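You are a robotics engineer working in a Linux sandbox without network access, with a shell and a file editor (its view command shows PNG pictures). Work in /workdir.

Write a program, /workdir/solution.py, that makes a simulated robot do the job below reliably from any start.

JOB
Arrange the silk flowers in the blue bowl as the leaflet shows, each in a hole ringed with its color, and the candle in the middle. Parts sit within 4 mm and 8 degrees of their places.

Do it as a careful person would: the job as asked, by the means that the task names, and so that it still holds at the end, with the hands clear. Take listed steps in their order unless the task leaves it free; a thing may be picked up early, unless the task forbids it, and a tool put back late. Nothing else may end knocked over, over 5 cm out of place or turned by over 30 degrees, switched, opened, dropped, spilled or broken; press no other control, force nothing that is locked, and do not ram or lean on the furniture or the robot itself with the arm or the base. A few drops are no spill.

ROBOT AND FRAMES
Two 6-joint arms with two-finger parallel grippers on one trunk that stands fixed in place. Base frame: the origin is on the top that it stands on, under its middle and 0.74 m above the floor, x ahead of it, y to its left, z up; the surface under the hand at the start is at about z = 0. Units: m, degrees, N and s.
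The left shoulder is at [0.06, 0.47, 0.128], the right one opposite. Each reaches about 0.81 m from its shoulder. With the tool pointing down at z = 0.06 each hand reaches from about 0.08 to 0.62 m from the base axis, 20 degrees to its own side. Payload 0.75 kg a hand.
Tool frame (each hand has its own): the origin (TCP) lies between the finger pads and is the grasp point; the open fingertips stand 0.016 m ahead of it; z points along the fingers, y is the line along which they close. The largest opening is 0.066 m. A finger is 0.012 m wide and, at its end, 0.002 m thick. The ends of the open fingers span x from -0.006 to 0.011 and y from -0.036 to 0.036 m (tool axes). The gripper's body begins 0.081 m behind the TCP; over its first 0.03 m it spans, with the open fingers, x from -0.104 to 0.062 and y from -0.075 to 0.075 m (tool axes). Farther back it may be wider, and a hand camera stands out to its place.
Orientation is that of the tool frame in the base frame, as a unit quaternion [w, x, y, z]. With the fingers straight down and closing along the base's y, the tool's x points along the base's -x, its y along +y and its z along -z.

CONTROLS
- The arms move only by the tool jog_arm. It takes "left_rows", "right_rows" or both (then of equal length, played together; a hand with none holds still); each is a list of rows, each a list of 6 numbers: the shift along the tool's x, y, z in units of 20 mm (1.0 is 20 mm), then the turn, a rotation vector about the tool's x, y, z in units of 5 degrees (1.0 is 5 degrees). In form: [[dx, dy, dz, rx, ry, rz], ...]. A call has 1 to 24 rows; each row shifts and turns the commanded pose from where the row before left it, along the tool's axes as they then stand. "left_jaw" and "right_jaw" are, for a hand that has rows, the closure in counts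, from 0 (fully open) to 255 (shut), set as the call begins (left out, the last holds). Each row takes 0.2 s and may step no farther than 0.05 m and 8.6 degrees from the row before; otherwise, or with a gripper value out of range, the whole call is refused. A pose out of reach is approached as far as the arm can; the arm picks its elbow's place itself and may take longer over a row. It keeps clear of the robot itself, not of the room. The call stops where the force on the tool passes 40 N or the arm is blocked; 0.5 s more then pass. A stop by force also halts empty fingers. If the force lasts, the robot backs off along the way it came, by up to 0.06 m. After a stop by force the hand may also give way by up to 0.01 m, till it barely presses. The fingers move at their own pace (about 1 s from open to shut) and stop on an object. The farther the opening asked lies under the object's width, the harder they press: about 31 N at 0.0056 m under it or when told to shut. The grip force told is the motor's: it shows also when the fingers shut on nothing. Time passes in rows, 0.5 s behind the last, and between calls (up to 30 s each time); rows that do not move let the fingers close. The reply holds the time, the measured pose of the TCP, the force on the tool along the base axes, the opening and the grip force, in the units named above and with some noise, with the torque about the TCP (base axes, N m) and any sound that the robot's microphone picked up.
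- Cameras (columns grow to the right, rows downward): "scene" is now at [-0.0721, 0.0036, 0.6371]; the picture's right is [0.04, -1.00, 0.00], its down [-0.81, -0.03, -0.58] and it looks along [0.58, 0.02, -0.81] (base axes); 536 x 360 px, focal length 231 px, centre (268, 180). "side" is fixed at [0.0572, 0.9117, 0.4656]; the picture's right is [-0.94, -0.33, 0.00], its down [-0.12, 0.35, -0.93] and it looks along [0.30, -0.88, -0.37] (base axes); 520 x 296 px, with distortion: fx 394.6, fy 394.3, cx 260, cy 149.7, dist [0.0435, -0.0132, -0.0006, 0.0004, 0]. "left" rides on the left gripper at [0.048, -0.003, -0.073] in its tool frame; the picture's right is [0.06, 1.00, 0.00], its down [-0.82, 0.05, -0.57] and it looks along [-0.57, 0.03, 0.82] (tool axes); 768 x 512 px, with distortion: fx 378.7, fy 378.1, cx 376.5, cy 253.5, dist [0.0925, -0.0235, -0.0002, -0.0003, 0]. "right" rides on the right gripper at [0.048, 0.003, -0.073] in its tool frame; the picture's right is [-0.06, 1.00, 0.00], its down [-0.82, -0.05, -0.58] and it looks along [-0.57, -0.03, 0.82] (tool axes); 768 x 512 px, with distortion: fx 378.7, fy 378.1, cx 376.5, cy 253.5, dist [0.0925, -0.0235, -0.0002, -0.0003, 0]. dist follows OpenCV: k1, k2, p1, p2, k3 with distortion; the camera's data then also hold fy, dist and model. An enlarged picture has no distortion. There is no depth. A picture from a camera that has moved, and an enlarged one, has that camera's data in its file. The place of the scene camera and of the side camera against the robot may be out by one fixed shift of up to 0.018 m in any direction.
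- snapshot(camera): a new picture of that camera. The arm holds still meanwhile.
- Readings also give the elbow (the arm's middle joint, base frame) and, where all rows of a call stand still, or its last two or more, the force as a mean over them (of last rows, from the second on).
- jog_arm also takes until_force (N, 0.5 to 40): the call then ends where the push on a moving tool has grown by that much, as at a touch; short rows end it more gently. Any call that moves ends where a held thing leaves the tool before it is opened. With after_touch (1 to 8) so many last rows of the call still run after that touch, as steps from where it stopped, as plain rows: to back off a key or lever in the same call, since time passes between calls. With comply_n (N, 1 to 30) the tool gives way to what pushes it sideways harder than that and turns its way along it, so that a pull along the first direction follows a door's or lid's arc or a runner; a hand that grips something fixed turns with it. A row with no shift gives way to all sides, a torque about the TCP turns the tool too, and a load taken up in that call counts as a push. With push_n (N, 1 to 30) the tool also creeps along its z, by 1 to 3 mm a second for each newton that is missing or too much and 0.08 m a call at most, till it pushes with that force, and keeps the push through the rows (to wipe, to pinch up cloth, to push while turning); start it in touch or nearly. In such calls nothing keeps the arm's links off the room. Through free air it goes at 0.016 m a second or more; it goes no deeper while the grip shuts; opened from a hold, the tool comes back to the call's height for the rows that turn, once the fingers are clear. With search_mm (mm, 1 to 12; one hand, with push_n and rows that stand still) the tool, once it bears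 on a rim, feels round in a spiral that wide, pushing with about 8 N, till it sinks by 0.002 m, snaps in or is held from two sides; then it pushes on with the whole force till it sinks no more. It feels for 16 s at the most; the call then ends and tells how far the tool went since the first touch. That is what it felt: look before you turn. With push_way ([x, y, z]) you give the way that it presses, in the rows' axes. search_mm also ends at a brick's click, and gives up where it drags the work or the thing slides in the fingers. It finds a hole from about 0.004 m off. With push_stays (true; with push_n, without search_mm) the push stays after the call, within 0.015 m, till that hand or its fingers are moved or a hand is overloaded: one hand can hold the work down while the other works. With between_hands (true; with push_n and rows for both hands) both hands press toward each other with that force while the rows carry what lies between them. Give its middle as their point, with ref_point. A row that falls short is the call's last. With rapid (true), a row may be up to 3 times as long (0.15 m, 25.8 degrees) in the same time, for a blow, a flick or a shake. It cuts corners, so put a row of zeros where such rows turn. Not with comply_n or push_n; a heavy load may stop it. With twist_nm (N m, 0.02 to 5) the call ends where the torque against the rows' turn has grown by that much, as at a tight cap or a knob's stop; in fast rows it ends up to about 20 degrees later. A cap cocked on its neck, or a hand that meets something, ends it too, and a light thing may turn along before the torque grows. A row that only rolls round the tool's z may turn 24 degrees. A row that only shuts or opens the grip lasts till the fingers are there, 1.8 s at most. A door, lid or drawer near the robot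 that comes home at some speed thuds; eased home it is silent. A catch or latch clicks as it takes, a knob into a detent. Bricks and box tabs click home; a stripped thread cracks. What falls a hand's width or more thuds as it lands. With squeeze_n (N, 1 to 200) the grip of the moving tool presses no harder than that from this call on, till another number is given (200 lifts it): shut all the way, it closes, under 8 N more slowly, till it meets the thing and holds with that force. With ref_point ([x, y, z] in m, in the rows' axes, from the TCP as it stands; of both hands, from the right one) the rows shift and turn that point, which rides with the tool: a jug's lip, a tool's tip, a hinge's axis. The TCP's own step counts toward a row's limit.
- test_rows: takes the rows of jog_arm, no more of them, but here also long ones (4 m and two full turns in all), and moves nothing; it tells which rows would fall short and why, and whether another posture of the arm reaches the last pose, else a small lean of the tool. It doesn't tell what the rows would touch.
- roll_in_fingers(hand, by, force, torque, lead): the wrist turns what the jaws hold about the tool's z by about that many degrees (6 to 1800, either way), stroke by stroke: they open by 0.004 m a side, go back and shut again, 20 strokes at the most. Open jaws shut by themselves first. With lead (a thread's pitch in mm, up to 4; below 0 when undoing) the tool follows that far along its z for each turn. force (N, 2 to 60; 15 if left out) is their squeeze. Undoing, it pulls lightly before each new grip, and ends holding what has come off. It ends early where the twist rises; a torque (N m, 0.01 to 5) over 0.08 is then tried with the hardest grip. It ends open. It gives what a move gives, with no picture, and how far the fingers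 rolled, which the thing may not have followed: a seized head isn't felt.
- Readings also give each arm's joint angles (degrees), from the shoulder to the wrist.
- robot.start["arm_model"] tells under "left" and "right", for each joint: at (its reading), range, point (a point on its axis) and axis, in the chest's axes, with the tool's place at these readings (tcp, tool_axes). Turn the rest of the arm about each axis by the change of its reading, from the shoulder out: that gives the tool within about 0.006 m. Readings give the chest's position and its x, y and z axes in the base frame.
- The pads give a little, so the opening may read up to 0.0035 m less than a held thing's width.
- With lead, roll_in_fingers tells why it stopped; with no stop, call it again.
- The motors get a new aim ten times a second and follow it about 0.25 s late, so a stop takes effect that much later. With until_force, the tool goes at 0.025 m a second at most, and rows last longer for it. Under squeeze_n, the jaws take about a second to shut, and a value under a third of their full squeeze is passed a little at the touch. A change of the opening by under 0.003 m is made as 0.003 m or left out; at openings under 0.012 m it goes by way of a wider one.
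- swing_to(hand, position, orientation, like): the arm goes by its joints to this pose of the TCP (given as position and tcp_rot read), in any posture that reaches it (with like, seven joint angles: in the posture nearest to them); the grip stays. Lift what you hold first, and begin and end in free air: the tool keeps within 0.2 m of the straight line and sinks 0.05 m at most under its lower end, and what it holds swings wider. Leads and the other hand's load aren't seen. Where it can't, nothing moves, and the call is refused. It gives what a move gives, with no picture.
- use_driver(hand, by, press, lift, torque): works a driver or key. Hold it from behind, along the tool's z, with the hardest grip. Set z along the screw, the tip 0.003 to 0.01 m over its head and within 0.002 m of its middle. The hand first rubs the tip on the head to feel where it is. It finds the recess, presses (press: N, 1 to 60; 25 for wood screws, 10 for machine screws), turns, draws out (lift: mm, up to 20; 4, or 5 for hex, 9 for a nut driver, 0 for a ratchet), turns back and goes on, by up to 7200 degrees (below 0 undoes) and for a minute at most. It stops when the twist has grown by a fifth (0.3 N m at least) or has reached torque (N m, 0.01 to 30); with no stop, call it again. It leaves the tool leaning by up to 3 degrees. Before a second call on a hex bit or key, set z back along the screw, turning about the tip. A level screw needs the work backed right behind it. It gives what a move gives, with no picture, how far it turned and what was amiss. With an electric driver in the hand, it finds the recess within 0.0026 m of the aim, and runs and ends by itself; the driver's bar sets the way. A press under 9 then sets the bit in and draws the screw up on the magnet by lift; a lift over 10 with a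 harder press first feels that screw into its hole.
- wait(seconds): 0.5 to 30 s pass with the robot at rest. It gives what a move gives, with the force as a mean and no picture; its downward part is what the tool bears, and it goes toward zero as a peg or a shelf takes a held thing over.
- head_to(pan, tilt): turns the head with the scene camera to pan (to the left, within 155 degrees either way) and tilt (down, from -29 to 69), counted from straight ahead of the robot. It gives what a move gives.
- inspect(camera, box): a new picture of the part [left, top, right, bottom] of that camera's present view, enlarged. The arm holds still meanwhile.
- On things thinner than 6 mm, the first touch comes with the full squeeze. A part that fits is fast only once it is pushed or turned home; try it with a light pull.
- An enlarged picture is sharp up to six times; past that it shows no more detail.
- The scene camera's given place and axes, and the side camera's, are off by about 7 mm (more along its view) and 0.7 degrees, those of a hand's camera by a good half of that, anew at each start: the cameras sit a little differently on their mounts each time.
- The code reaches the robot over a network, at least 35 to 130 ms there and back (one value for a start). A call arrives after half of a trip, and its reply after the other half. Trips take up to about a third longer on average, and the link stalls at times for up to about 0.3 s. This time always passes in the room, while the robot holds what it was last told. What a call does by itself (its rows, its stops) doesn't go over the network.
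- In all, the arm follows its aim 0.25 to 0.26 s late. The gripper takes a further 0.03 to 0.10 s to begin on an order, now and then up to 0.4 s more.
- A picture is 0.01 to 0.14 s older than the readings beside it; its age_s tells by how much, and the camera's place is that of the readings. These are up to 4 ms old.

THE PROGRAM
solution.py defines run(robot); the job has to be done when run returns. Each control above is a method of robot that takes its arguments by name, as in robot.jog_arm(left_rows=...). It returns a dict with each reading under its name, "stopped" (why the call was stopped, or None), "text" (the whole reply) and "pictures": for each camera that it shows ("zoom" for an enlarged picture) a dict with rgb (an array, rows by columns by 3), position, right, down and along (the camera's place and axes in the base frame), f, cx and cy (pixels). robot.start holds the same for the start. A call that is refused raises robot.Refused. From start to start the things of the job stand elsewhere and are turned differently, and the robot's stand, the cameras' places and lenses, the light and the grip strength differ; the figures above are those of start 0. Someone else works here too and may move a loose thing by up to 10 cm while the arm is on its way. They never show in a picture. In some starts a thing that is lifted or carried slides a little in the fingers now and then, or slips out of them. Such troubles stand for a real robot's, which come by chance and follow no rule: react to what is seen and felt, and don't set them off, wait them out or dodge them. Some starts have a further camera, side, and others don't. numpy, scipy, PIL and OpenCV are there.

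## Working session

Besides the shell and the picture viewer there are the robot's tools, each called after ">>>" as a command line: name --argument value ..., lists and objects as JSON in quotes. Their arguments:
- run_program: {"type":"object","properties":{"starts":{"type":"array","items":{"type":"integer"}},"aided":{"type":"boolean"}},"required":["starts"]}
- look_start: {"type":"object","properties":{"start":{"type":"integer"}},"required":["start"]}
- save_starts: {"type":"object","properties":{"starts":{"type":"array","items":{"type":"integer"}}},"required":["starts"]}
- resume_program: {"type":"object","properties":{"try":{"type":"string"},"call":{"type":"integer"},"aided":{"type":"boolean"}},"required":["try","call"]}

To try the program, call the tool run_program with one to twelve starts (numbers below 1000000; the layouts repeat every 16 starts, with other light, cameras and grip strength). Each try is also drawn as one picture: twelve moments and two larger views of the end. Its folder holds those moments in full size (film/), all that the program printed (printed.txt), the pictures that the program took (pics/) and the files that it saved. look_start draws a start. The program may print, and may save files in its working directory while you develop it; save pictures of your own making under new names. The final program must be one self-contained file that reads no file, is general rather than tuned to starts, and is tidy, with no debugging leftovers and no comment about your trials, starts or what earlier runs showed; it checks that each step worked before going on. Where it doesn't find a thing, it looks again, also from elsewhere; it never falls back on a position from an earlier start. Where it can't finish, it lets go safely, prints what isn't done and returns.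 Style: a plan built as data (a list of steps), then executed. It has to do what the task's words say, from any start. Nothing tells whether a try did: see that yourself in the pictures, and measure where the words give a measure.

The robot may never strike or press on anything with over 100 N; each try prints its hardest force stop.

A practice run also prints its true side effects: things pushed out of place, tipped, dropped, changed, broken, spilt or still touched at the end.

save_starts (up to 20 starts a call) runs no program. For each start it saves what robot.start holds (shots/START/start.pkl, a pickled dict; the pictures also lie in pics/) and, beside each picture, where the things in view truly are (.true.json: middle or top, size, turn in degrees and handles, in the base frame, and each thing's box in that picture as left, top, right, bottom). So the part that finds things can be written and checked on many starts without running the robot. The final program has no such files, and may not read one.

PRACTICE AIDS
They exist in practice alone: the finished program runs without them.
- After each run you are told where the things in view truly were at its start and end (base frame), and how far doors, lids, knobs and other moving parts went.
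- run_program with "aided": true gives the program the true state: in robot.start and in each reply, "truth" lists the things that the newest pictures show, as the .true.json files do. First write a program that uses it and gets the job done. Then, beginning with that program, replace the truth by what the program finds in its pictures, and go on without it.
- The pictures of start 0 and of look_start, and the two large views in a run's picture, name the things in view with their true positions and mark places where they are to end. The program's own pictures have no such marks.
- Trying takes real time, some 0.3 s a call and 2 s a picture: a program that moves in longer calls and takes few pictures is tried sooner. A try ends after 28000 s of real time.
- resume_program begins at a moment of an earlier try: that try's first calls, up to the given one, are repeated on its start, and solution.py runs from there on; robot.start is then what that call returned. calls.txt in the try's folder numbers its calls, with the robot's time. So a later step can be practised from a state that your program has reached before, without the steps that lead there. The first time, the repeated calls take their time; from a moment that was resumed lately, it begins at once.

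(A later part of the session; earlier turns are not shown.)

```bash
cd /workdir/dev; cat s4_cell.py s9_dev.py
```

```text
# ---------------------------------------------------------------- moving about and looking

HEAD_AIMS = ((0, 58), (14, 54), (-14, 54))    # pan and tilt: the usual aim of the head, then two others
ABOVE_FINGERS = np.radians(17)                # a hand camera looks at things this far above its picture's middle
LOOSE_SPREAD = np.array([0.02, 0.02, 0.02, 0.2, 0.2, 0.5])    # how well a frog is known that may be tilted
TILTS = [np.eye(3)] + [rot_z(turn) @ rot_y(tilt) @ rot_z(-turn) for tilt, turn in zip(*grid((0.17, 0.35), np.arange(8) * np.pi / 4))]


class Cell:
    """The robot at its table. One arm works at a time while the other is parked."""

    def __init__(self, robot):
        self.robot, self.table = robot, Table()
        self.arms = [Arm(robot, "left"), Arm(robot, "right")]
        self.cameras = {arm: Camera(robot, arm.name, arm) for arm in self.arms}
        self.head = Camera(robot, "scene")
        self.overview = None
        self.stands = []

    def other(self, arm):
        return self.arms[arm is self.arms[0]]

    def surroundings(self, arm):
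        return ROBOT_SOLIDS + [HEAD_SOLID] + self.other(arm).solids(PARKED, FULL_OPENING)

    def obstacles(self, arm):
        return self.table.solids() + self.surroundings(arm)

    def robot_blockers(self, camera):
        return ROBOT_SOLIDS + [solid for arm in self.arms for solid in (
            finger_solids(arm.tool, arm.opening) if arm is camera.arm else arm.solids(arm.q, arm.opening))]

    def follow_path(self, arm, goal):
        for margin in (0.035, 0.02, 0.01):
            path = find_path(arm, arm.q, goal, arm.hand(), self.obstacles(arm), margin)
            if path:
                log('   path', arm.name, margin, len(path))  #DEV
                return arm.move(path, FAST if margin > 0.03 else BRISK, rests=1)
        raise Setback(f"the {arm.name} arm has no free way")

    def park(self, *arms):
        for arm in arms:
            if effort(arm.q, PARKED) > 0.15:
                self.follow_path(arm, PARKED)
                arm.lag = np.zeros(6)

    def travel(self, arm, goal):
        self.park(self.other(arm))
        self.follow_path(arm, goal)

    def viewpoints(self, arm, aims, points, distances, rises, count=4000):
        """Postures in which the arm's camera faces one of the aims; the camera's places; which points it sees."""
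        camera = self.cameras[arm]
        back = direction(RNG.uniform(0, 2 * np.pi, count), np.radians(RNG.uniform(*rises, count)))
        eyes = RNG.choice(aims, count) + back * RNG.uniform(*distances, (count, 1))
        frames = frame_along(eyes, -back, (1, 0, 0)) @ pose(rot_z(RNG.uniform(0, 2 * np.pi, count)) @ rot_x(-ABOVE_FINGERS))
        q = arm.backward(frames @ inverse(camera.mount))
        keep = np.flatnonzero(joint_room(q) > 4)[:300]
        keep = keep[arm.clearance(q[keep], arm.hand(), self.obstacles(arm)) > 0.045]
        q, eyes, local = q[keep], eyes[keep, None], apply(inverse(frames[keep]), points)
        seen = np.all(np.abs(local[..., :2]) < local[..., 2:] * camera.half_field, -1)
        seen &= ranges(np.zeros(3), unit(local), finger_solids(inverse(camera.mount), arm.opening)) == FAR
        seen &= ranges(eyes, unit(points - eyes), self.table.built_solids() + ROBOT_SOLIDS) > norm(local) - 0.012
        return q, eyes, seen

    def hand_view(self, arm, q=None):
        if q is not None:
            self.travel(arm, q)
        camera = self.cameras[arm]
        return camera.snapshot(self.robot_blockers(camera) + self.table.built_solids())

    def head_view(self, points, blockers=None):
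        self.overview.frame = self.head.locate(self.overview.given)
        blockers = self.table.built_solids() if blockers is None else blockers
        return self.head.enlarge(self.overview, np.asarray(points), self.robot_blockers(self.head) + blockers)

    def two_views(self, arm, points, distances, rises):
        """Two views of the points from well apart, by the arm's camera."""
        middle = np.mean(points, 0)
        for further in (0.0, 0.1, 0.2):
            q, eyes, seen = self.viewpoints(arm, [middle], points, np.add(distances, (0, further)), rises)
            if len(q) > 15:
                break
        if len(q) < 2:
            raise Setback(f"the {arm.name} arm has no place to look from")
        apart = angle_between(eyes - middle, eyes[:, 0] - middle)
        worth = 4 * seen.mean(-1) - 4 * norm(eyes[:, 0] - middle)
        worth = worth[:, None] + worth + 2 * ramp(apart, 0, 45) - 0.3 * (effort(q, arm.q)[:, None] + effort(q[:, None], q))
        return [self.hand_view(arm, q[n]) for n in np.unravel_index(worth.argmax(), worth.shape)]

    # ------------------------------------------------------------ the bowl, the leaflet, the holders and the frog

    def look_over(self):
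        """Finds the bowl and the frog, then the leaflet and the holders."""
        self.park(*self.arms)
        table = self.table
        for pan, tilt in HEAD_AIMS:
            self.robot.head_to(pan=pan, tilt=tilt)
            self.overview = self.head.snapshot(self.robot_blockers(self.head))
            if self.find_bowl_and_frog():
                break
        else:
            raise Setback("the bowl and the frog are not both to be seen")
        taken = ROBOT_SOLIDS + table.bowl_solids() + frog_solids(table.frog)
        leaflet, fit = LEAFLET_OUTLINE.search(self.overview, np.arange(-40, 41, 4), taken)
        table.leaflet = leaflet if fit > 0.5 else table.leaflet
        table.holders = find_holders(self.overview, taken + table.leaflet_solids())
        log('  leaflet', leaflet[:2, 3], fit, 'holders', [h.middle[:2] for h in table.holders])  #DEV

    def find_empty_bowl(self):
        bowl, fit = BOWL_OUTLINE.search(self.overview, [0], ROBOT_SOLIDS)
        log('  bowl', bowl[:2, 3], fit)  #DEV
        if fit > 0.5:
            self.table.bowl = bowl[:2, 3]
        return fit > 0.5

    def find_bowl_and_frog(self):
        table = self.table
        empty = not table.filled and self.find_empty_bowl()
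        if self.stands and table.frog is not None and self.track_frog():
            return True
        frog = self.find_frog(FROG_OUTLINE, FROG_HEIGHT, [upright(table.bowl, 0, 0.1, 0.05)]) if empty else None
        if frog is None and self.stands:
            frog = self.find_frog(COLLAR_OUTLINE, SEATED_HEIGHT, [])
            if frog is not None and replace(table, frog=frog, bowl=frog[:2, 3]).frog_seated:
                table.bowl = frog[:2, 3]
        if frog is not None:
            table.frog = frog
        return frog is not None

    def frog_view(self, guess, reach):
        return self.head_view(corners(guess[:3, 3], (0.05 + reach, 0.05 + reach, 0.01)))

    def find_frog(self, outline, height, taken):
        """The frog's frame, if its rings show near that height over one of the places where the outline fits best."""
        table = self.table
        turned = np.eye(3) if table.frog is None else levelled(table.frog, 0)[:3, :3]
        may_be_tilted = self.stands and not table.filled
        tilts, spread = (TILTS, LOOSE_SPREAD) if may_be_tilted else (TILTS[:1], FLAT_SPREAD)
        for _ in range(3):
            place = outline.search(self.overview, [0], ROBOT_SOLIDS + taken)[0][:3, 3] + UP * height
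            view = self.frog_view(pose(position=place), 0.03)
            for tilt in tilts:
                frog = pose(tilt @ turned, place)
                for reach, turn in ((0.03, 60), (0.004, 4)):
                    frog, agreeing = fit_frog([sight_rings(view, frog, reach, turn)], frog, spread)
                log('  frog', place, frog[:3, 3], frog[:3, 2], agreeing)  #DEV
                if agreeing >= max(3, 7 - len(table.filled)):
                    return frog
            taken = taken + [upright(place, 0, 0.1, 0.01)]
        return None

    def track_frog(self):
        """Follows a small shift of the frog, and of the bowl if it sits in it. Tells whether it is still about there."""
        table = self.table
        view = self.frog_view(table.frog, 0.03)
        frog, agreeing = fit_frog([sight_rings(view, table.frog, 0.01, 6)], table.frog)
        log('  track', agreeing, (frog - table.frog)[:3, 3] * 1000, (frog - table.frog)[1, 0].round(3))  #DEV
        if agreeing < (3 if table.filled else 5):
            shown = [head_shows(view, stick) for stick in table.placed()]
            return shown.count(True) >= max(3, 3 * shown.count(False))
        if norm(apply(frog, RING_PLACES) - apply(table.frog, RING_PLACES)).max() > 0.0008:
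            table.bowl = frog[:2, 3] if table.frog_seated else table.bowl
            table.frog = frog
        return True

    def calibrate_on_frog(self, looks):
        """Looks at the frog from postures that differ much, and calibrates arms and cameras on all such looks."""
        self.park(*self.arms)
        table = self.table
        stand = Stand(SEATED_HEIGHT if table.frog_seated else FROG_HEIGHT, table.frog, [])

        def add(sighting):
            if len(sighting.rings) >= 4:
                stand.sightings.append(sighting)
                calibrate([*self.cameras.values(), self.head], self.stands + [stand])
                table.frog = stand.frog
                table.bowl = stand.frog[:2, 3] if stand.height == SEATED_HEIGHT else table.bowl

        add(sight_rings(self.frog_view(table.frog, 0.02), table.frog, 0.02, 10))
        for arm in self.arms:
            q, eyes, seen = self.viewpoints(arm, [table.frog[:3, 3]], apply(table.frog, RING_PLACES * 1.2), (0.17, 0.42), (40, 88), 8000)
            q, chosen = q[seen.mean(-1) >= 0.85 * seen.mean(-1).max(initial=0.5)], [arm.q]
            while len(chosen) <= min(looks, len(q)):
                chosen.append(q[np.min([norm(q - c) for c in chosen[1:]] or [-effort(q, arm.q)], 0).argmax()])
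            chosen = chosen[1:]
            while chosen:
                nearest = chosen.pop(int(np.argmin(effort(np.array(chosen), arm.q))))
                add(sight_rings(self.hand_view(arm, nearest), table.frog, 0.04, 10))
        self.park(*self.arms)
        log('  calibrated', [(s.view.camera.name[0], len(s.rings), round(s.miss(stand.frog) * 1000, 2)) for s in stand.sightings], table.frog[:3, 3], np.degrees([a.offset for a in self.arms]).round(1).tolist())  #DEV
        if len(stand.sightings) <= looks or not self.track_frog() or norm((table.frog - stand.frog)[:3, 3]) > 0.002:
            raise Setback("the frog did not stay in sight at one place")
        self.stands.append(stand)

    # ------------------------------------------------------------ the flowers and the candle

    def survey(self, looks, rises=(60, 90)):
        """Finds all loose parts anew, with the head's camera and so many looks of each hand."""
        self.park(*self.arms)
        table = self.table
        xs, ys = (np.linspace(low, high, count) for low, high, count in zip(TABLE_LOW, TABLE_HIGH, (3, 4)))
        views = [self.head_view(np.stack(grid(xs[i:i + 2], ys[j:j + 2], (0, 0.06)), -1)) for i in range(2) for j in range(3)]
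        points = np.stack(grid(np.arange(0.05, 0.72, 0.045), np.arange(-0.6, 0.64, 0.045), [0.02]), -1)
        points = points[gaps(points, table.fixed_solids() + ROBOT_SOLIDS) > 0.01]
        times = np.zeros(len(points))
        for arm in self.arms:
            own = (points[:, 1] - 0.02) * arm.sign < 0
            for _ in range(looks):
                q, eyes, seen = self.viewpoints(arm, points[own], points, (0.32, 0.45), rises)
                worth = np.sum(seen * 0.25 ** times * (0.3 + own) * np.minimum(0.42 / norm(points - eyes), 1) ** 3, -1)
                best = np.argmax(worth / (1 + 0.1 * effort(q, arm.q)))
                views.append(self.hand_view(arm, q[best]))
                times += seen[best] * (norm(points - eyes[best]) < 0.6)
        table.holders = [refine_holder(views, holder) for holder in table.holders]
        table.loose = [stick for kind in KINDS for stick in find_sticks(views, kind, table, len(table.empty(kind)))]
        log_sticks(self, 'survey', table.loose)  #DEV

    def look_closely(self, arm, stick):
        """The part as the arm's camera finds it from near by, where it was last seen or beside that."""
        kind, table = stick.kind, self.table
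        views = self.two_views(arm, stick.at(np.linspace(0, kind.length, 8)) + 0.012 * UP, (0.18, 0.26), (40, 90))
        found = find_sticks(views, kind, table, 3, stick.head[:2] - 0.13, stick.head[:2] + 0.13, stick)
        log_sticks(self, 'close', found)  #DEV
        table.loose.remove(stick)
        if not found:
            raise Setback(f"the {kind.name} is not where it was seen")
        stick = min(found, key=lambda s: norm(s.head - stick.head))
        table.loose = [s for s in table.loose if s.kind is not kind or norm(s.head - stick.head) > 0.025] + [stick]
        return stick

    def missing(self, stick, *looks):
        """Whether some of these looks show that the part is not at its place, and none that it is."""
        verdicts = []
        for look in looks:
            verdicts += [head_shows(view, stick) for view in look()]
            if any(verdicts):
                return False
        return False in verdicts

    def quick_looks(self, arm, stick):
        """Looks at the part for which nothing has to move."""
        return lambda: [self.hand_view(arm)], lambda: [self.head_view(corners(stick.head, 0.05))]

    def showing_postures(self, arm, held, then):
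        """Two postures in which the head's camera sees the held part's stem against the bare table, from two sides."""
        count, eye, frog = 6000, self.overview.eye, self.table.frog[:3, 3]
        tips = frog + direction(RNG.uniform(0, 2 * np.pi, count)) * RNG.uniform(0.06, 0.26, (count, 1))
        tips[:, 2] = RNG.uniform(0.09, 0.2, count)
        axes = direction(RNG.uniform(0, 2 * np.pi, count), np.radians(RNG.uniform(40, 90, count)))
        tools = frame_along(tips, axes, (1, 0, 0)) @ pose(rot_z(RNG.uniform(0, 2 * np.pi, count))) @ inverse(held.frame())
        stems = apply(tools, held.at(np.linspace(-0.005, held.kind.bare, 5)))
        behind = eye + (stems - eye) * (eye[2] - np.array([0.01, 0.04, 0.07]))[:, None, None, None] / (eye - stems)[..., 2:]
        clutter = np.mean(gaps(behind, self.table.solids()).min(0) < 0.02, -1) + np.any(behind[0, ..., :2] > TABLE_HIGH, (1, 2))
        q = arm.backward(tools)
        keep = np.flatnonzero(joint_room(q) > 4)
        keep = keep[np.argsort(clutter[keep])[:400]]
        middles, radii = arm.balls(q[keep], hand_balls(arm.opening))
        in_the_way = (segment_distance(middles[:, None], eye, stems[keep][:, :4, None]) < radii + 0.008).any((1, 2))
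        clutter[keep] += 0.5 * (segment_distance(middles, eye, frog) < radii + 0.03).any(-1)
        keep = keep[~in_the_way & (arm.clearance(q[keep], arm.hand(), self.obstacles(arm)) > 0.04)]
        if len(keep) < 2:
            raise Setback(f"the {held.kind.name} can't be shown to the camera")
        q, sight = q[keep], unit(tips[keep] - eye)
        across = (np.cross(axes[keep], sight)[:, None] @ tools[keep, :3, :3])[:, 0]
        worth = -4 * clutter[keep] - 3 * norm(tips[keep] - frog)
        worth = (worth[:, None] + worth + 4 * norm(np.cross(across[:, None], across))
                 - 0.3 * (effort(q, arm.q)[:, None] + effort(q[:, None], q) + 2 * effort(q, then)))
        return [q[n] for n in np.unravel_index(worth.argmax(), worth.shape)]

    def measure_held(self, arm, hold, held, then):
        """The held part in the tool's frame, as the head's camera finds it. It may have swung in the fingers."""
        kind, views = held.kind, []
        for q in self.showing_postures(arm, held, then):
            self.travel(arm, q)
            view = self.head_view(corners(apply(arm.tool, [held.at(kind.length / 2)])[0], 0.35 * kind.length))
            views.append(view.seen_from(arm.tool))

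        def in_fingers(_, tips, axes):
            return -np.sum(((tips + axes * hold.at - hold.point) / (0.006, 0.0015, 0.006)) ** 2, -1)

        swing, tilt, x, z = grid(np.radians(np.arange(-60, 61, 1.5)), np.radians(np.arange(-9, 10, 1.5)), *[(-0.005, 0, 0.005)] * 2)
        axes = rot_y(swing) @ (held.axis + np.outer(tilt, (0, 1, 0)))[..., None]
        axes = unit(axes[..., 0])
        tips = hold.point + np.stack([x, 0 * x, z], -1) - axes * hold.at
        best = np.argmax(stick_evidence(views, kind, tips, axes)[:, 0].sum(0) + in_fingers(kind, tips, axes))
        found = refine_stick(views, Stick(kind, tips[best], axes[best]), in_fingers, 0.003)
        log('  in hand', 'turned', angle_between(found.axis, held.axis).round(1), 'grip', ((found.at(hold.at) - hold.point) * 1000).round(1), 'fit', found.fit, 'axis', found.axis)  #DEV
        log_sticks(self, 'held', [found.moved(arm.tool)])  #DEV
        if found.fit[0] < 0.25:
            raise Setback(f"the {kind.name} is not to be seen in the hand")
        return found


import pickle, time, builtins
np.set_printoptions(precision=4, suppress=True, linewidth=200)
LOG = open('dev.txt', 'w')
STATE = dict(calls=0, truth=[], t=0, pics=0, zooms=0)
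def log(*a): builtins.print(f"[{STATE['calls']}|{STATE['calls'] + STATE['zooms']}|{STATE['t']:.0f}s]", *a, file=LOG, flush=True)
def watch(job):
    robot = job.robot
    class Spy:
        def __getattr__(self, name):
            f = getattr(robot, name)
            if name in ('start', 'Refused'): return f
            def g(**k):
                STATE['calls'] += 1
                STATE['zooms'] += name == 'inspect'
                r = f(**k)
                STATE['t'] = r.get('time_s', STATE['t'])
                if r.get('pictures'): STATE['pics'] += 1
                if r.get('truth') and r.get('pictures'): STATE['truth'] = r['truth']
                if r.get('stopped'): log('STOPPED', r['stopped'])
                for line in r['text'].split('\n'):
                    if 'sound' in line or 'heard' in line: log('SOUND', line[:150])
                return r
            return g
    spy = Spy()
    for x in [job, job.head, *job.arms, *job.cameras.values()]: x.robot = spy
def true_of(stick):
    c = stick.at(stick.kind.length / 2)
    ts = [t for t in STATE['truth'] if stick.kind.name.split()[-1] in t['name']]
    if not ts: return None
    t = min(ts, key=lambda t: norm(t['centre'] - c))
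    return t, (c - t['centre']) * 1000, np.degrees(np.arccos(stick.axis[2])) - t['tilt']
def log_sticks(job, tag, sticks):
    for s in sticks:
        t = true_of(s)
        log('  ', tag, s.kind.name.split()[-1][:5], 'mid', s.at(s.kind.length / 2).round(3), 'axis', s.axis.round(2), 'fit', s.fit.round(2), 'score', round(s.score), *(('ERR', t[1].round(1), 'dtilt', round(t[2], 1)) if t and tag != 'survey' else ()))
def log_hover(job, arm, held, hole):
    pass
def log_seated(job, arm, hole):
    log('   seated', hole.kind.name, hole.bearing, 'frog', job.table.frog[:3, 3])
def log_trouble(t):
    import traceback
    log('SETBACK', repr(t), '' if isinstance(t, Setback) else traceback.format_exc())
```

```bash
cd /workdir/dev; cat s3_find.py
```

```text
# ---------------------------------------------------------------- finding things in the pictures

def contrast(view, colour, inside, outside, either=False):
    """Evidence for edges of a coloured thing, and the most that it could be in this view.

    Each edge has some points that should show the colour and some that should not (or either of which should not).
    """
    values, seen = view.colour(colour, np.stack(np.broadcast_arrays(*inside, *outside)))
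    clear = 1 - (np.min if either else np.max)(values[len(inside):], 0)
    return np.sum(seen.all(0) * (values[:len(inside)].mean(0) - 0.35) * clear, -1), 0.65 * seen.all(0).sum(-1)


def climb(score, spread, rounds=12, count=140):
    """The small change, of about that spread, with the best score (cross-entropy search)."""
    best, scatter = np.zeros(len(spread)), np.diag(spread)
    for _ in range(rounds):
        trials = best + RNG.normal(size=(count, len(spread))) @ scatter.T
        trials[0] = best
        elite = trials[np.argsort(score(trials))[-count // 8:]]
        scatter = np.linalg.cholesky(0.7 * (elite - best).T @ (elite - best) / len(elite) + 0.2 * scatter @ scatter.T)
        best = elite.mean(0)
    return best


@dataclass
class Outline:
    """Edge of a thing that stands on the table: points on it, and the ways out of the thing from there."""
    colour: str
    edge: np.ndarray
    outward: np.ndarray
    solid_below: bool = True

    def evidence(self, views, frames, margin):
        inside, outside = (apply(frames, self.edge + self.outward * m) for m in (-margin, margin))
        outside = [outside, outside * (1, 1, 0)] if self.solid_below else [outside]
        return np.sum([contrast(view, self.colour, [inside], outside, either=True) for view in views], 0)

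    def refine(self, views, frame):
        """The frame that fits best near the given one, and how well it fits (0 to 1)."""
        def frames(x):
            return frame @ pose(rot_z(x[..., 2]), x * (1, 1, 0))

        frame = frames(climb(lambda x: sum(self.evidence(views, frames(x), m)[0] for m in (0.003, 0.007)), (0.006, 0.006, 0.05), 8))
        score, most = self.evidence(views, frame, 0.007)
        return frame, score / max(most, 0.4 * len(self.edge))

    def search(self, view, turns, taken=()):
        """The best fit on the whole table, away from the solids that are taken."""
        x, y = grid(*[np.arange(low, high, 0.008) for low, high in zip(TABLE_LOW, TABLE_HIGH)])
        places = np.stack([x, y, 0 * x], -1)
        middles = places + UP * self.edge[:, 2].min()
        places = places[(view.colour(self.colour, middles + 0.005 * UP)[0] > 0.3) & (gaps(middles, taken) > 0.025)]
        if not len(places):
            return pose(), 0.0
        frames = pose(rot_z(np.radians(turns))[:, None], places).reshape(-1, 4, 4)
        scores = np.concatenate([self.evidence([view], part, 0.011)[0] for part in np.array_split(frames, len(turns))])
        return self.refine([view], frames[scores.argmax()])


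def round_outline(colour, radius, height, solid_below):
    outward = direction(np.arange(24) * np.pi / 12)
    return Outline(colour, outward * radius + UP * height, outward, solid_below)


def holder_outline(length):
    sides = [((x * length, y * HOLDER_WIDTH / 2), (0, y)) for x in np.linspace(-0.45, 0.45, round(length / 0.02)) for y in (-1, 1)]
    ends = [((x * length / 2, y), (x, 0)) for y in np.linspace(-0.018, 0.018, 5) for x in (-1, 1)]
    return Outline("pine", *[np.c_[part, np.full(len(part), z)] for part, z in zip(zip(*sides + ends), (HOLDER_HEIGHT, 0))])


def leaflet_outline():
    lower = [((0, y * LEAFLET_WIDTH, 0), (0, 0, -1)) for y in np.linspace(-0.47, 0.47, 20)]
    sides = [((0, y * LEAFLET_WIDTH / 2, z), (0, y, 0)) for z in np.linspace(0.01, 0.08, 5) for y in (-1, 1)]
    return Outline("white", *[np.array(part) @ rot_y(LEAFLET_LEAN).T for part in zip(*lower + sides)], False)


BOWL_OUTLINE = round_outline("blue", 0.063, BOWL_HEIGHT, False)
COLLAR_OUTLINE = round_outline("green", 0.078, BOWL_HEIGHT, False)
FROG_OUTLINE = round_outline("green", FROG_RADIUS, FROG_HEIGHT, True)
HOLDER_OUTLINES = {length: holder_outline(length) for length in HOLDER_LENGTHS}
LEAFLET_OUTLINE = leaflet_outline()
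RECESS_RADIUS = 0.0563    # where the dark wall of the bowl's recess meets its light chamfer


def find_holders(view, taken):
    holders = []
    while True:
        fits = [(*outline.search(view, np.arange(0, 180, 7.5), taken + holders), length) for length, outline in HOLDER_OUTLINES.items()]
        frame, fit, length = max(fits, key=lambda f: f[1] * f[2] ** 0.3)
        if fit < 0.65:
            return holders
        holders.append(Box(frame @ shift(z=HOLDER_HEIGHT / 2), (length, HOLDER_WIDTH, HOLDER_HEIGHT)))


def refine_holder(views, holder):
    frame = HOLDER_OUTLINES[2 * holder.half[0]].refine(views, holder.frame @ shift(z=-HOLDER_HEIGHT / 2))[0]
    return Box(frame @ shift(z=HOLDER_HEIGHT / 2), 2 * holder.half)


def fit_recess(views, bowl):
    """Middle of the edge of the bowl's recess, and how clearly the edge shows (0 to 1)."""
    outward, middle = direction(np.arange(60) * np.pi / 30), np.r_[bowl, BOWL_HEIGHT]

    def score(x, margin):
        points = (middle + x)[..., None, None, :] + outward[:, None] * (RECESS_RADIUS + np.array([[-margin], [margin]]))
        lights = np.array([view.sample(view.tones[2], points)[0] for view in views])
        return np.clip((lights[..., 1] - lights[..., 0]) / 0.3, -0.5, 1).mean((0, -1))

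    rough = np.stack(grid(*[np.arange(-0.014, 0.015, 0.002)] * 2, (-0.006, -0.003, 0, 0.003, 0.006)), -1)
    middle = middle + rough[score(rough, 0.0017).argmax()]
    middle = middle + climb(lambda x: score(x, 0.0007) + score(x, 0.0014), (0.001, 0.001, 0.002))
    return middle, score(np.zeros(3), 0.0014)


def stick_evidence(views, kind, tips, axes):
    """Evidence for parts of that kind at those places: [stem, lower end, head] by [found, most]."""
    stations = np.linspace(0.005, kind.bare, 20)[:, None]
    radius = np.interp(stations, (0, kind.length), (kind.stem_radius, min(kind.stem_radius, kind.head_radius)))
    margin = np.tile([[0.0014], [0.003]], (10, 1))
    ring_x, ring_y = direction(np.arange(16) * np.pi / 8).T[:2, :, None]
    tips, axes, total = tips[..., None, :], axes[..., None, :], 0
    for view in views:
        sight = unit(tips + axes * kind.head / 2 - view.eye)
        across = unit(np.cross(axes, sight))
        along = np.cross(sight, across)
        sine = np.sum(axes * along, -1, keepdims=True)
        cosine = np.sqrt(np.maximum(1 - sine ** 2, 0))
        stem = [[tips + axes * stations + across * side * (radius + m) for side in (-1, 1)] for m in (-margin, margin)]
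        end = tips + across * np.linspace(-0.4, 0.4, 6)[:, None] * kind.stem_radius - along * 0.8 * kind.stem_radius * cosine
        if kind is CANDLE:
            head = [[tips + axes * (kind.length + m) + across * ring_x[:6] * 0.001] for m in (-0.008, 0.004)]
        else:
            rim = across * ring_x * kind.head_radius + along * ring_y * np.hypot(kind.head_half * sine, kind.head_radius * cosine)
            head = [[tips + axes * kind.head + rim * scale] for scale in (0.7, 1.3)]
        total = total + np.array([contrast(view, kind.stem_colour, *stem),
                                  contrast(view, kind.stem_colour, [end + along * margin[:6]], [end - along * margin[:6]]),
                                  contrast(view, kind.head_colour, *head)])
    return total


def resting_score(kind, tips, axes):
    """Favours a part that lies on the table over one that is propped up, and bars one that goes through it."""
    low_end, high_end = tips[..., 2] - kind.stem_radius, tips[..., 2] + axes[..., 2] * kind.head - kind.head_radius
    sunk = np.maximum(-0.006 - np.minimum(low_end, high_end), 0)
    return sum(2.5 / (1 + (end / 0.006) ** 2) for end in (low_end, high_end)) - 2000 * sunk


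def refine_stick(views, stick, prior=resting_score, spread=0.004):
    """The part as it fits the views best, near where it is thought to be."""
    kind, frame = stick.kind, stick.frame()

    def place(x):
        tips = stick.tip + x[..., :3] @ frame[:3, :3].T
        return tips, unit(stick.head + x[..., [3, 4, 2]] @ frame[:3, :3].T - tips)

    def score(x):
        return stick_evidence(views, kind, *place(x))[:, 0].sum(0) + prior(kind, *place(x))

    best = climb(score, np.full(5, spread))
    found, most = stick_evidence(views, kind, *place(best)).T
    return Stick(kind, *place(best), score(best), found / np.maximum(most, (8, 2, 4)))


def head_shows(view, stick):
    """Whether the part's head shows where it should; None if this view can't tell."""
    kind = stick.kind
    points = corners(stick.head, 0.35 * kind.head_radius)
    values, seen = view.colour(kind.head_colour, points + unit(view.eye - points) * 0.032)
    log('    shows', view.camera.name, kind.name, values.mean().round(2), seen.mean(), angle_between(view.eye - stick.head, stick.axis).round())  #DEV
    if seen.mean() < 0.7:
        return None
    if values[seen].mean() > 0.3:
        return True
    into_dark_cup = kind is TULIP and angle_between(view.eye - stick.head, stick.axis) < 40
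    return None if into_dark_cup else False


def views_of(views, points, share=0.3):
    return [view for view in views if view.colour("green", np.asarray(points))[1].mean() >= share]


def head_spots(views, kind, solids, low, high):
    """Points at which the views agree on a spot of the head's colour, the clearest first."""
    levels = np.r_[kind.head_radius, np.arange(0.034, 0.06 if kind is CANDLE else 0.17, 0.012)]
    points = np.stack(np.meshgrid(*[np.arange(a, b, 0.007) for a, b in zip(low, high)], levels, indexing="ij"), -1)
    votes = 0.1 * (levels == levels[0]) - 2 * points[..., 2]
    for view in views:
        values, seen = view.colour(kind.head_colour, points, 0.4 * kind.head_radius)
        votes += seen * (values - 0.15)
    peaks = (votes == maximum_filter(votes, 5)) & (votes > 0.2)
    spots = points[peaks][np.argsort(-votes[peaks])]
    return spots[gaps(spots, solids) > 0.003]


def sticks_through(views, kind, spot):
    """The likeliest one or two places of a part whose head (of the candle: any piece) is at the spot."""
    bearing, rise, at = grid(np.radians(np.arange(0, 360, 4)), np.radians(np.r_[kind.lying_slope, np.arange(-86, 91, 8)]),
                             np.linspace(0.01, 0.18, 12) if kind is CANDLE else [kind.head])
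    axes = direction(bearing, rise)
    tips = spot - axes * at[:, None]
    keep = (tips[:, 2] > -0.008) & (tips[:, 2] + axes[:, 2] * kind.head > -0.004)
    tips, axes = tips[keep], axes[keep]
    points = tips[:, None] + axes[:, None] * np.linspace(0.004, kind.length if kind is CANDLE else kind.head - 0.03, 10)[:, None]
    scores = 0.3 * resting_score(kind, tips, axes).clip(0)
    for view in views:
        values, seen = view.colour(kind.stem_colour, points, 0.003)
        scores += np.sum(seen * (np.minimum(values, 0.4) - 0.12), -1)
    first = scores.argmax()
    second = np.where(angle_between(axes, axes[first]) > 25, scores, -np.inf).argmax()
    return [Stick(kind, tips[n], axes[n]) for n in (first, second) if n == first or scores[n] > 0.6 * scores[first]]


def standing_guess(views, kind, holders):
    """The likeliest place of a part that stands in one of the holders."""
    tips = np.vstack([apply(h.frame, np.stack(grid(np.arange(-h.half[0], h.half[0], 0.003), (-0.006, 0, 0.006), (0,)), -1))
                      for h in holders]) * (1, 1, 0) + 0.007 * UP
    return Stick(kind, tips[stick_evidence(views, kind, tips, UP + 0 * tips)[:, 0].sum(0).argmax()], UP)


def standing_score(kind, tips, axes):
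    """Favours a part that stands upright in a holder."""
    return 5 - 0.05 * angle_between(axes, UP) ** 2 - ((tips[..., 2] - 0.007) / 0.003) ** 2


def find_sticks(views, kind, table, count, low=TABLE_LOW, high=TABLE_HIGH, hint=None):
    """Up to so many loose parts of that kind between the corners low and high, the surest first."""
    solids, found = table.fixed_solids() + ROBOT_SOLIDS, []

    def consider(guesses, prior):
        near = views_of(views, guesses[0].at(np.linspace(0, kind.length, 10)), 0.1)
        if near:
            stick = max((refine_stick(near, guess, prior) for guess in guesses), key=lambda s: s.score)
            balls = stick.balls()
            support = np.minimum(balls[:, 2], gaps(balls[:, :3], solids)) - balls[:, 3]
            placed = any(norm(stick.head - other.head) < 0.02 for other in table.placed())
            if stick.plausible and support.min() < 0.012 and not placed:
                found.append(stick)

    if count and table.holders:
        consider([standing_guess(views, kind, table.holders)], standing_score)
    if count and not (found and kind is CANDLE):
        if hint:
            consider([hint], resting_score)
        tried = []
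        for spot in head_spots(views, kind, solids, low, high)[:count + 5]:
            if all(norm(spot - other) > 0.02 for other in tried):
                before = len(found)
                consider(sticks_through(views, kind, spot), resting_score)
                tried += [stick.head for stick in found[before:]]
    kept = []
    for stick in sorted(found, key=lambda s: -s.score):
        if all(norm(stick.head - other.head) > 0.025 and norm(stick.tip - other.tip) > 0.008 for other in kept):
            kept.append(stick)
    return kept[:count]
```

```bash
cd /workdir/dev; cat s2_sight.py
```

```text
# ---------------------------------------------------------------- cameras and their calibration

def given_frame(picture):
    return pose(np.array([picture["right"], picture["down"], picture["along"]]).T, picture["position"])


def tones(rgb):
    """Red over green, green over blue and brightness, all as logarithms."""
    red, green, blue = np.moveaxis(np.log(cv2.GaussianBlur(rgb.astype(np.float32), (0, 0), 0.7) + 6), -1, 0)
    return np.stack([red - green, green - blue, (red + green + blue) / 3], -1)


def table_tone(rgb):
    tone = tones(rgb)
    return np.median(tone[np.all((tone > (0.22, 0.2, 3.7)) & (tone < (0.65, 0.6, 5.2)), -1)], 0)


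def ramp(values, none, full):
    return np.clip((values - none) / (full - none), 0, 1)


# Each colour is the least of its conditions on the tones, which are counted from those of the table's wood.
COLOURS = {
    "green": lambda a, b, light: (ramp(a, -0.22, -0.48), ramp(b - a, 0.2, 0.5)),
    "red": lambda a, b, light: (ramp(a - b, 0.45, 0.8),),
    "yellow": lambda a, b, light: (ramp(b, 0.28, 0.42), ramp(a, -0.42, -0.3), ramp(light, -0.9, -0.5)),
    "white": lambda a, b, light: (ramp(abs(a + b + 0.68), 0.38, 0.18), ramp(abs(b - a), 0.2, 0.1), ramp(light, -0.9, -0.5)),
    "ivory": lambda a, b, light: (ramp(abs(a + 0.3), 0.18, 0.1), ramp(b, 0.15, 0.05), ramp(light, 0.0, 0.3)),
    "pine": lambda a, b, light: (ramp(b - a + light / 4, 0.07, 0.14), ramp(a, -0.28, -0.22), ramp(abs(b - 0.04), 0.2, 0.14)),
    "blue": lambda a, b, light: (ramp(a + b, -0.85, -1.05),),
}


class Camera:
    def __init__(self, robot, name, arm=None):
        self.robot, self.name, self.arm = robot, name, arm
        self.error = np.zeros(6)    # true mount against the given one
        picture = robot.start["pictures"][name]
        self.mount = inverse(arm.read_pose) @ given_frame(picture) if arm else None
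        self.half_field = 0.44 * np.array(picture["rgb"].shape[1::-1]) / picture["f"]
        self.table_tone = table_tone(picture["rgb"])

    def locate(self, given, offset=None, error=None):
        """True frames of the camera for the frames that the robot gave."""
        if self.arm:
            q = self.arm.backward(given @ inverse(self.mount))
            given = self.arm.forward(q + (self.arm.offset if offset is None else offset)) @ self.mount
        return given @ nudge(self.error if error is None else error)

    def snapshot(self, blockers):
        return View(self, self.robot.snapshot(camera=self.name)["pictures"][self.name], blockers)

    def enlarge(self, whole, points, blockers):
        """Enlarged picture of that part of the whole view in which the points lie."""
        pixels = whole.project(points)[0]
        half = whole.size / 2 * np.clip((np.ptp(pixels, axis=0) / whole.size).max(), 1 / 6, 1)
        middle = np.clip((pixels.max(0) + pixels.min(0)) / 2, half, whole.size - half)
        box = np.r_[middle - half, middle + half].round(1).tolist()
        return View(self, self.robot.inspect(camera=self.name, box=box)["pictures"]["zoom"], blockers)


class View:
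    """A picture, the place that it was taken from and the solids that block parts of it."""

    def __init__(self, camera, picture, blockers):
        self.camera, self.rgb, self.given, self.blockers = camera, picture["rgb"], given_frame(picture), blockers
        self.size = np.array(self.rgb.shape[1::-1])
        self.focal = np.array([picture["f"], picture.get("fy", picture["f"])])
        self.centre = np.array([picture["cx"], picture["cy"]]) - 0.5
        self.bend = picture.get("dist", (0.0, 0.0))[:2]
        self.frame = camera.locate(self.given)
        self.maps = {}

    @property
    def eye(self):
        return self.frame[:3, 3]

    def seen_from(self, frame):
        """The same view with the camera's place counted in that frame."""
        view = copy(self)
        view.free_depth, view.frame = self.free_depth, inverse(frame) @ self.frame
        return view

    def stretch(self, flat):
        square = flat[..., :1] ** 2 + flat[..., 1:] ** 2
        return 1 + square * (self.bend[0] + square * self.bend[1])

    def project(self, points):
        """Pixels and depths of the points."""
        local = (points - self.eye) @ self.frame[:3, :3]
        flat = np.clip(local[..., :2] / np.maximum(local[..., 2:], 1e-4), -1.5, 1.5)
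        return flat * self.stretch(flat) * self.focal + self.centre, local[..., 2]

    def sample(self, image, points):
        """Values of the image at the points, zero outside it, and the depths of the points."""
        pixels, depths = self.project(points)
        rows = np.resize(pixels.astype(np.float32), (depths.size // 1024 + 1, 1024, 2))
        values = cv2.remap(image, rows, None, cv2.INTER_LINEAR).reshape((-1,) + image.shape[2:])
        return values[:depths.size].reshape(depths.shape + image.shape[2:]), depths

    @cached_property
    def tones(self):
        return np.moveaxis(tones(self.rgb) - self.camera.table_tone, -1, 0)

    @cached_property
    def free_depth(self):
        """How deep the camera sees at each pixel."""
        columns, rows = np.meshgrid(*[np.arange(1.5, n, 4) for n in self.size])
        bent = (np.stack([columns, rows], -1) - self.centre) / self.focal
        flat = bent / self.stretch(bent / self.stretch(bent))
        rays = unit(np.dstack([flat, np.ones(rows.shape)]))
        depth = ranges(self.eye, rays @ self.frame[:3, :3].T, self.blockers) * rays[..., 2]
        return cv2.resize(depth.astype(np.float32), self.size, interpolation=cv2.INTER_NEAREST)

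    def colour(self, name, points, spot=0.0):
        """How much of the colour each point shows, and whether it is in sight.

        With a spot size, how much more of the colour there is round the point than further off.
        """
        if (name, spot) not in self.maps:
            image = np.min(COLOURS[name](*self.tones), 0)
            if spot:
                blur = spot * self.focal[0] * 0.85 / self.eye[2]
                image = cv2.GaussianBlur(image, (0, 0), blur) - cv2.blur(image, (int(9 * blur) | 1,) * 2)
            self.maps[name, spot] = np.dstack([image, self.free_depth])
        values, depths = self.sample(self.maps[name, spot], points)
        return values[..., 0], (depths > 0.02) & (depths < values[..., 1] + 0.004)


def plane(frame, half, step):
    """Square raster in the frame's x-y plane, rows along y."""
    line = np.arange(-round(half / step), round(half / step) + 1) * step
    x, y = np.meshgrid(line, line)
    return apply(frame, np.stack([x, y, 0 * x], -1))


RING_PLACES = np.array([hole.frame()[:3, 3] for hole in RINGED_HOLES])
RING_REDNESS = np.array([{MUM: -1, ROSE: 1, TULIP: 0}[hole.kind] for hole in RINGED_HOLES])


def ring_maps(view, frame, half, step):
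    """How much each place on the frame's plane looks like the middle of a ring, and how red that ring is."""
    rgb = view.sample(view.rgb.astype(np.float32), plane(frame, half + 0.011, step))[0] + 15
    redness = np.log(rgb[..., 0] / rgb[..., 1])
    radius = norm(plane(pose(), 0.011, step))
    ring = (np.clip((radius - RING_INNER) / step + 0.5, 0, 1) * np.clip((RING_OUTER - radius) / step + 0.5, 0, 1)).astype(np.float32)
    mask = ((radius > 0.004) & (radius < 0.0108)).astype(np.float32)
    match = np.nan_to_num(cv2.matchTemplate(redness, ring, cv2.TM_CCOEFF_NORMED, mask=mask), posinf=0, neginf=0)
    return np.where(np.abs(match) > 1, 0, match), cv2.matchTemplate(redness, ring / ring.sum(), cv2.TM_CCORR)


def match_rings(view, frog, reach, turn):
    """Score and places of the ring pattern that fits best within that reach and turn (degrees) of the frog."""
    step, spare = 0.001, 50
    match, redness = ring_maps(view, frog, reach + spare * step, step)
    match = cv2.dilate(match, np.ones((3, 3)))
    maps = {sign: match + 0.2 * sign * np.clip(redness, 0, 0.8) * (match > 0.4) for sign in (-1, 0, 1)}
    size, best = len(match) - 2 * spare, (-np.inf, None)
    for angle, scale in zip(*grid(np.radians(np.arange(-turn, turn + 1, 2)), (0.94, 0.97, 1.0, 1.03, 1.06))):
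        places = RING_PLACES @ rot_z(angle).T * scale
        cells = np.round(places[:, :2] / step).astype(int) + spare
        total = sum(maps[sign][y:y + size, x:x + size] for (x, y), sign in zip(cells, RING_REDNESS))
        row, column = np.unravel_index(total.argmax(), total.shape)
        if total[row, column] > best[0]:
            best = total[row, column], apply(frog, places + (np.array([column, row, size // 2]) - size // 2) * step)
    return best


@dataclass(eq=False)
class Sighting:
    """The rings that a view shows: their numbers and the rays to them in the camera's frame."""
    view: View
    rings: np.ndarray
    rays: np.ndarray

    def misses(self, camera_frame, frog):
        local = apply(inverse(camera_frame) @ frog, RING_PLACES[self.rings])
        return (local - self.rays * local[:, 2:])[:, :2].ravel()

    def miss(self, frog):
        return np.sqrt(np.mean(self.misses(self.view.frame, frog) ** 2))


def sight_rings(view, frog, reach, turn):
    step, rings, rays = 0.00025, [], []
    for number, place in enumerate(match_rings(view, frog, reach, turn)[1]):
        frame = pose(frog[:3, :3], place)
        match = ring_maps(view, frame, 0.003, step)[0]
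        row, column = np.unravel_index(match.argmax(), match.shape)
        if match.max() > 0.6 and 0 < min(row, column) and max(row, column) < len(match) - 1:
            peak = [at + (a - c) / (2 * (a - 2 * b + c) - 1e-9) for at, (a, b, c) in
                    ((column, match[row, column - 1:column + 2]), (row, match[row - 1:row + 2, column]))]
            local = apply(inverse(view.frame) @ frame, [np.r_[np.array(peak) - len(match) // 2, 0] * step])[0]
            rings.append(number)
            rays.append(local / local[2])
    return Sighting(view, np.array(rings, int), np.reshape(rays, (-1, 3)))


RING_NOISE = 0.0003
FLAT_SPREAD = np.array([0.05, 0.05, 0.0005, 0.002, 0.002, 0.5])    # how well a frog that stands on something is known


def fit_frog(sightings, frog, spread=FLAT_SPREAD):
    """Frame of the frog that fits the sightings, and the number of rings that agree with it."""
    def misses(x):
        return np.concatenate([s.misses(s.view.frame, frog @ nudge(x * spread)) for s in sightings]) / RING_NOISE

    x = least_squares(lambda x: np.r_[misses(x), x], np.zeros(6), loss="soft_l1").x
    return frog @ nudge(x * spread), int(np.sum(norm(misses(x).reshape(-1, 2)) < 4))


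def levelled(frog, height):
    return pose(rot_z(np.arctan2(frog[1, 0], frog[0, 0])), [frog[0, 3], frog[1, 3], height])


@dataclass
class Stand:
    """The frog standing level at one place, and the sightings of it there."""
    height: float
    frog: np.ndarray
    sightings: list


def calibrate(cameras, stands):
    """Fits the joint offsets, the camera mounts and the frog's frames to all sightings."""
    hand_spread, head_spread = np.r_[np.full(6, 0.03), np.full(3, 0.003), np.full(3, 0.006)], np.full(12, 0.011)
    spread = np.concatenate([hand_spread if c.arm else head_spread for c in cameras] + [FLAT_SPREAD] * len(stands))
    seen = [[(n, s) for n, stand in enumerate(stands) for s in stand.sightings if s.view.camera is c] for c in cameras]
    guesses = [levelled(stand.frog, stand.height) for stand in stands]

    def split(x):
        errors, moves = np.split(x * spread, [12 * len(cameras)])
        return errors.reshape(-1, 2, 6), [guess @ nudge(move) for guess, move in zip(guesses, moves.reshape(-1, 6))]

    def misses(x):
        errors, frogs = split(x)
        out = [x * RING_NOISE]
        for camera, error, pairs in zip(cameras, errors, seen):
            frames = camera.locate(np.reshape([s.view.given for _, s in pairs], (-1, 4, 4)), *error)
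            out += [s.misses(frame, frogs[n]) for frame, (n, s) in zip(frames, pairs)]
        return np.concatenate(out) / RING_NOISE

    errors, frogs = split(least_squares(misses, np.zeros(len(spread))).x)
    for camera, (offset, error), pairs in zip(cameras, errors, seen):
        camera.error = error
        if camera.arm:
            camera.arm.offset = offset
        for _, sighting in pairs:
            sighting.view.frame = camera.locate(sighting.view.given)
    for stand, frog in zip(stands, frogs):
        stand.frog = frog
    miss, stand, worst = max(((s.miss(stand.frog), stand, s) for stand in stands for s in stand.sightings), key=lambda m: m[0])
    if miss > 4 * RING_NOISE:
        stand.sightings.remove(worst)
        calibrate(cameras, stands)
```

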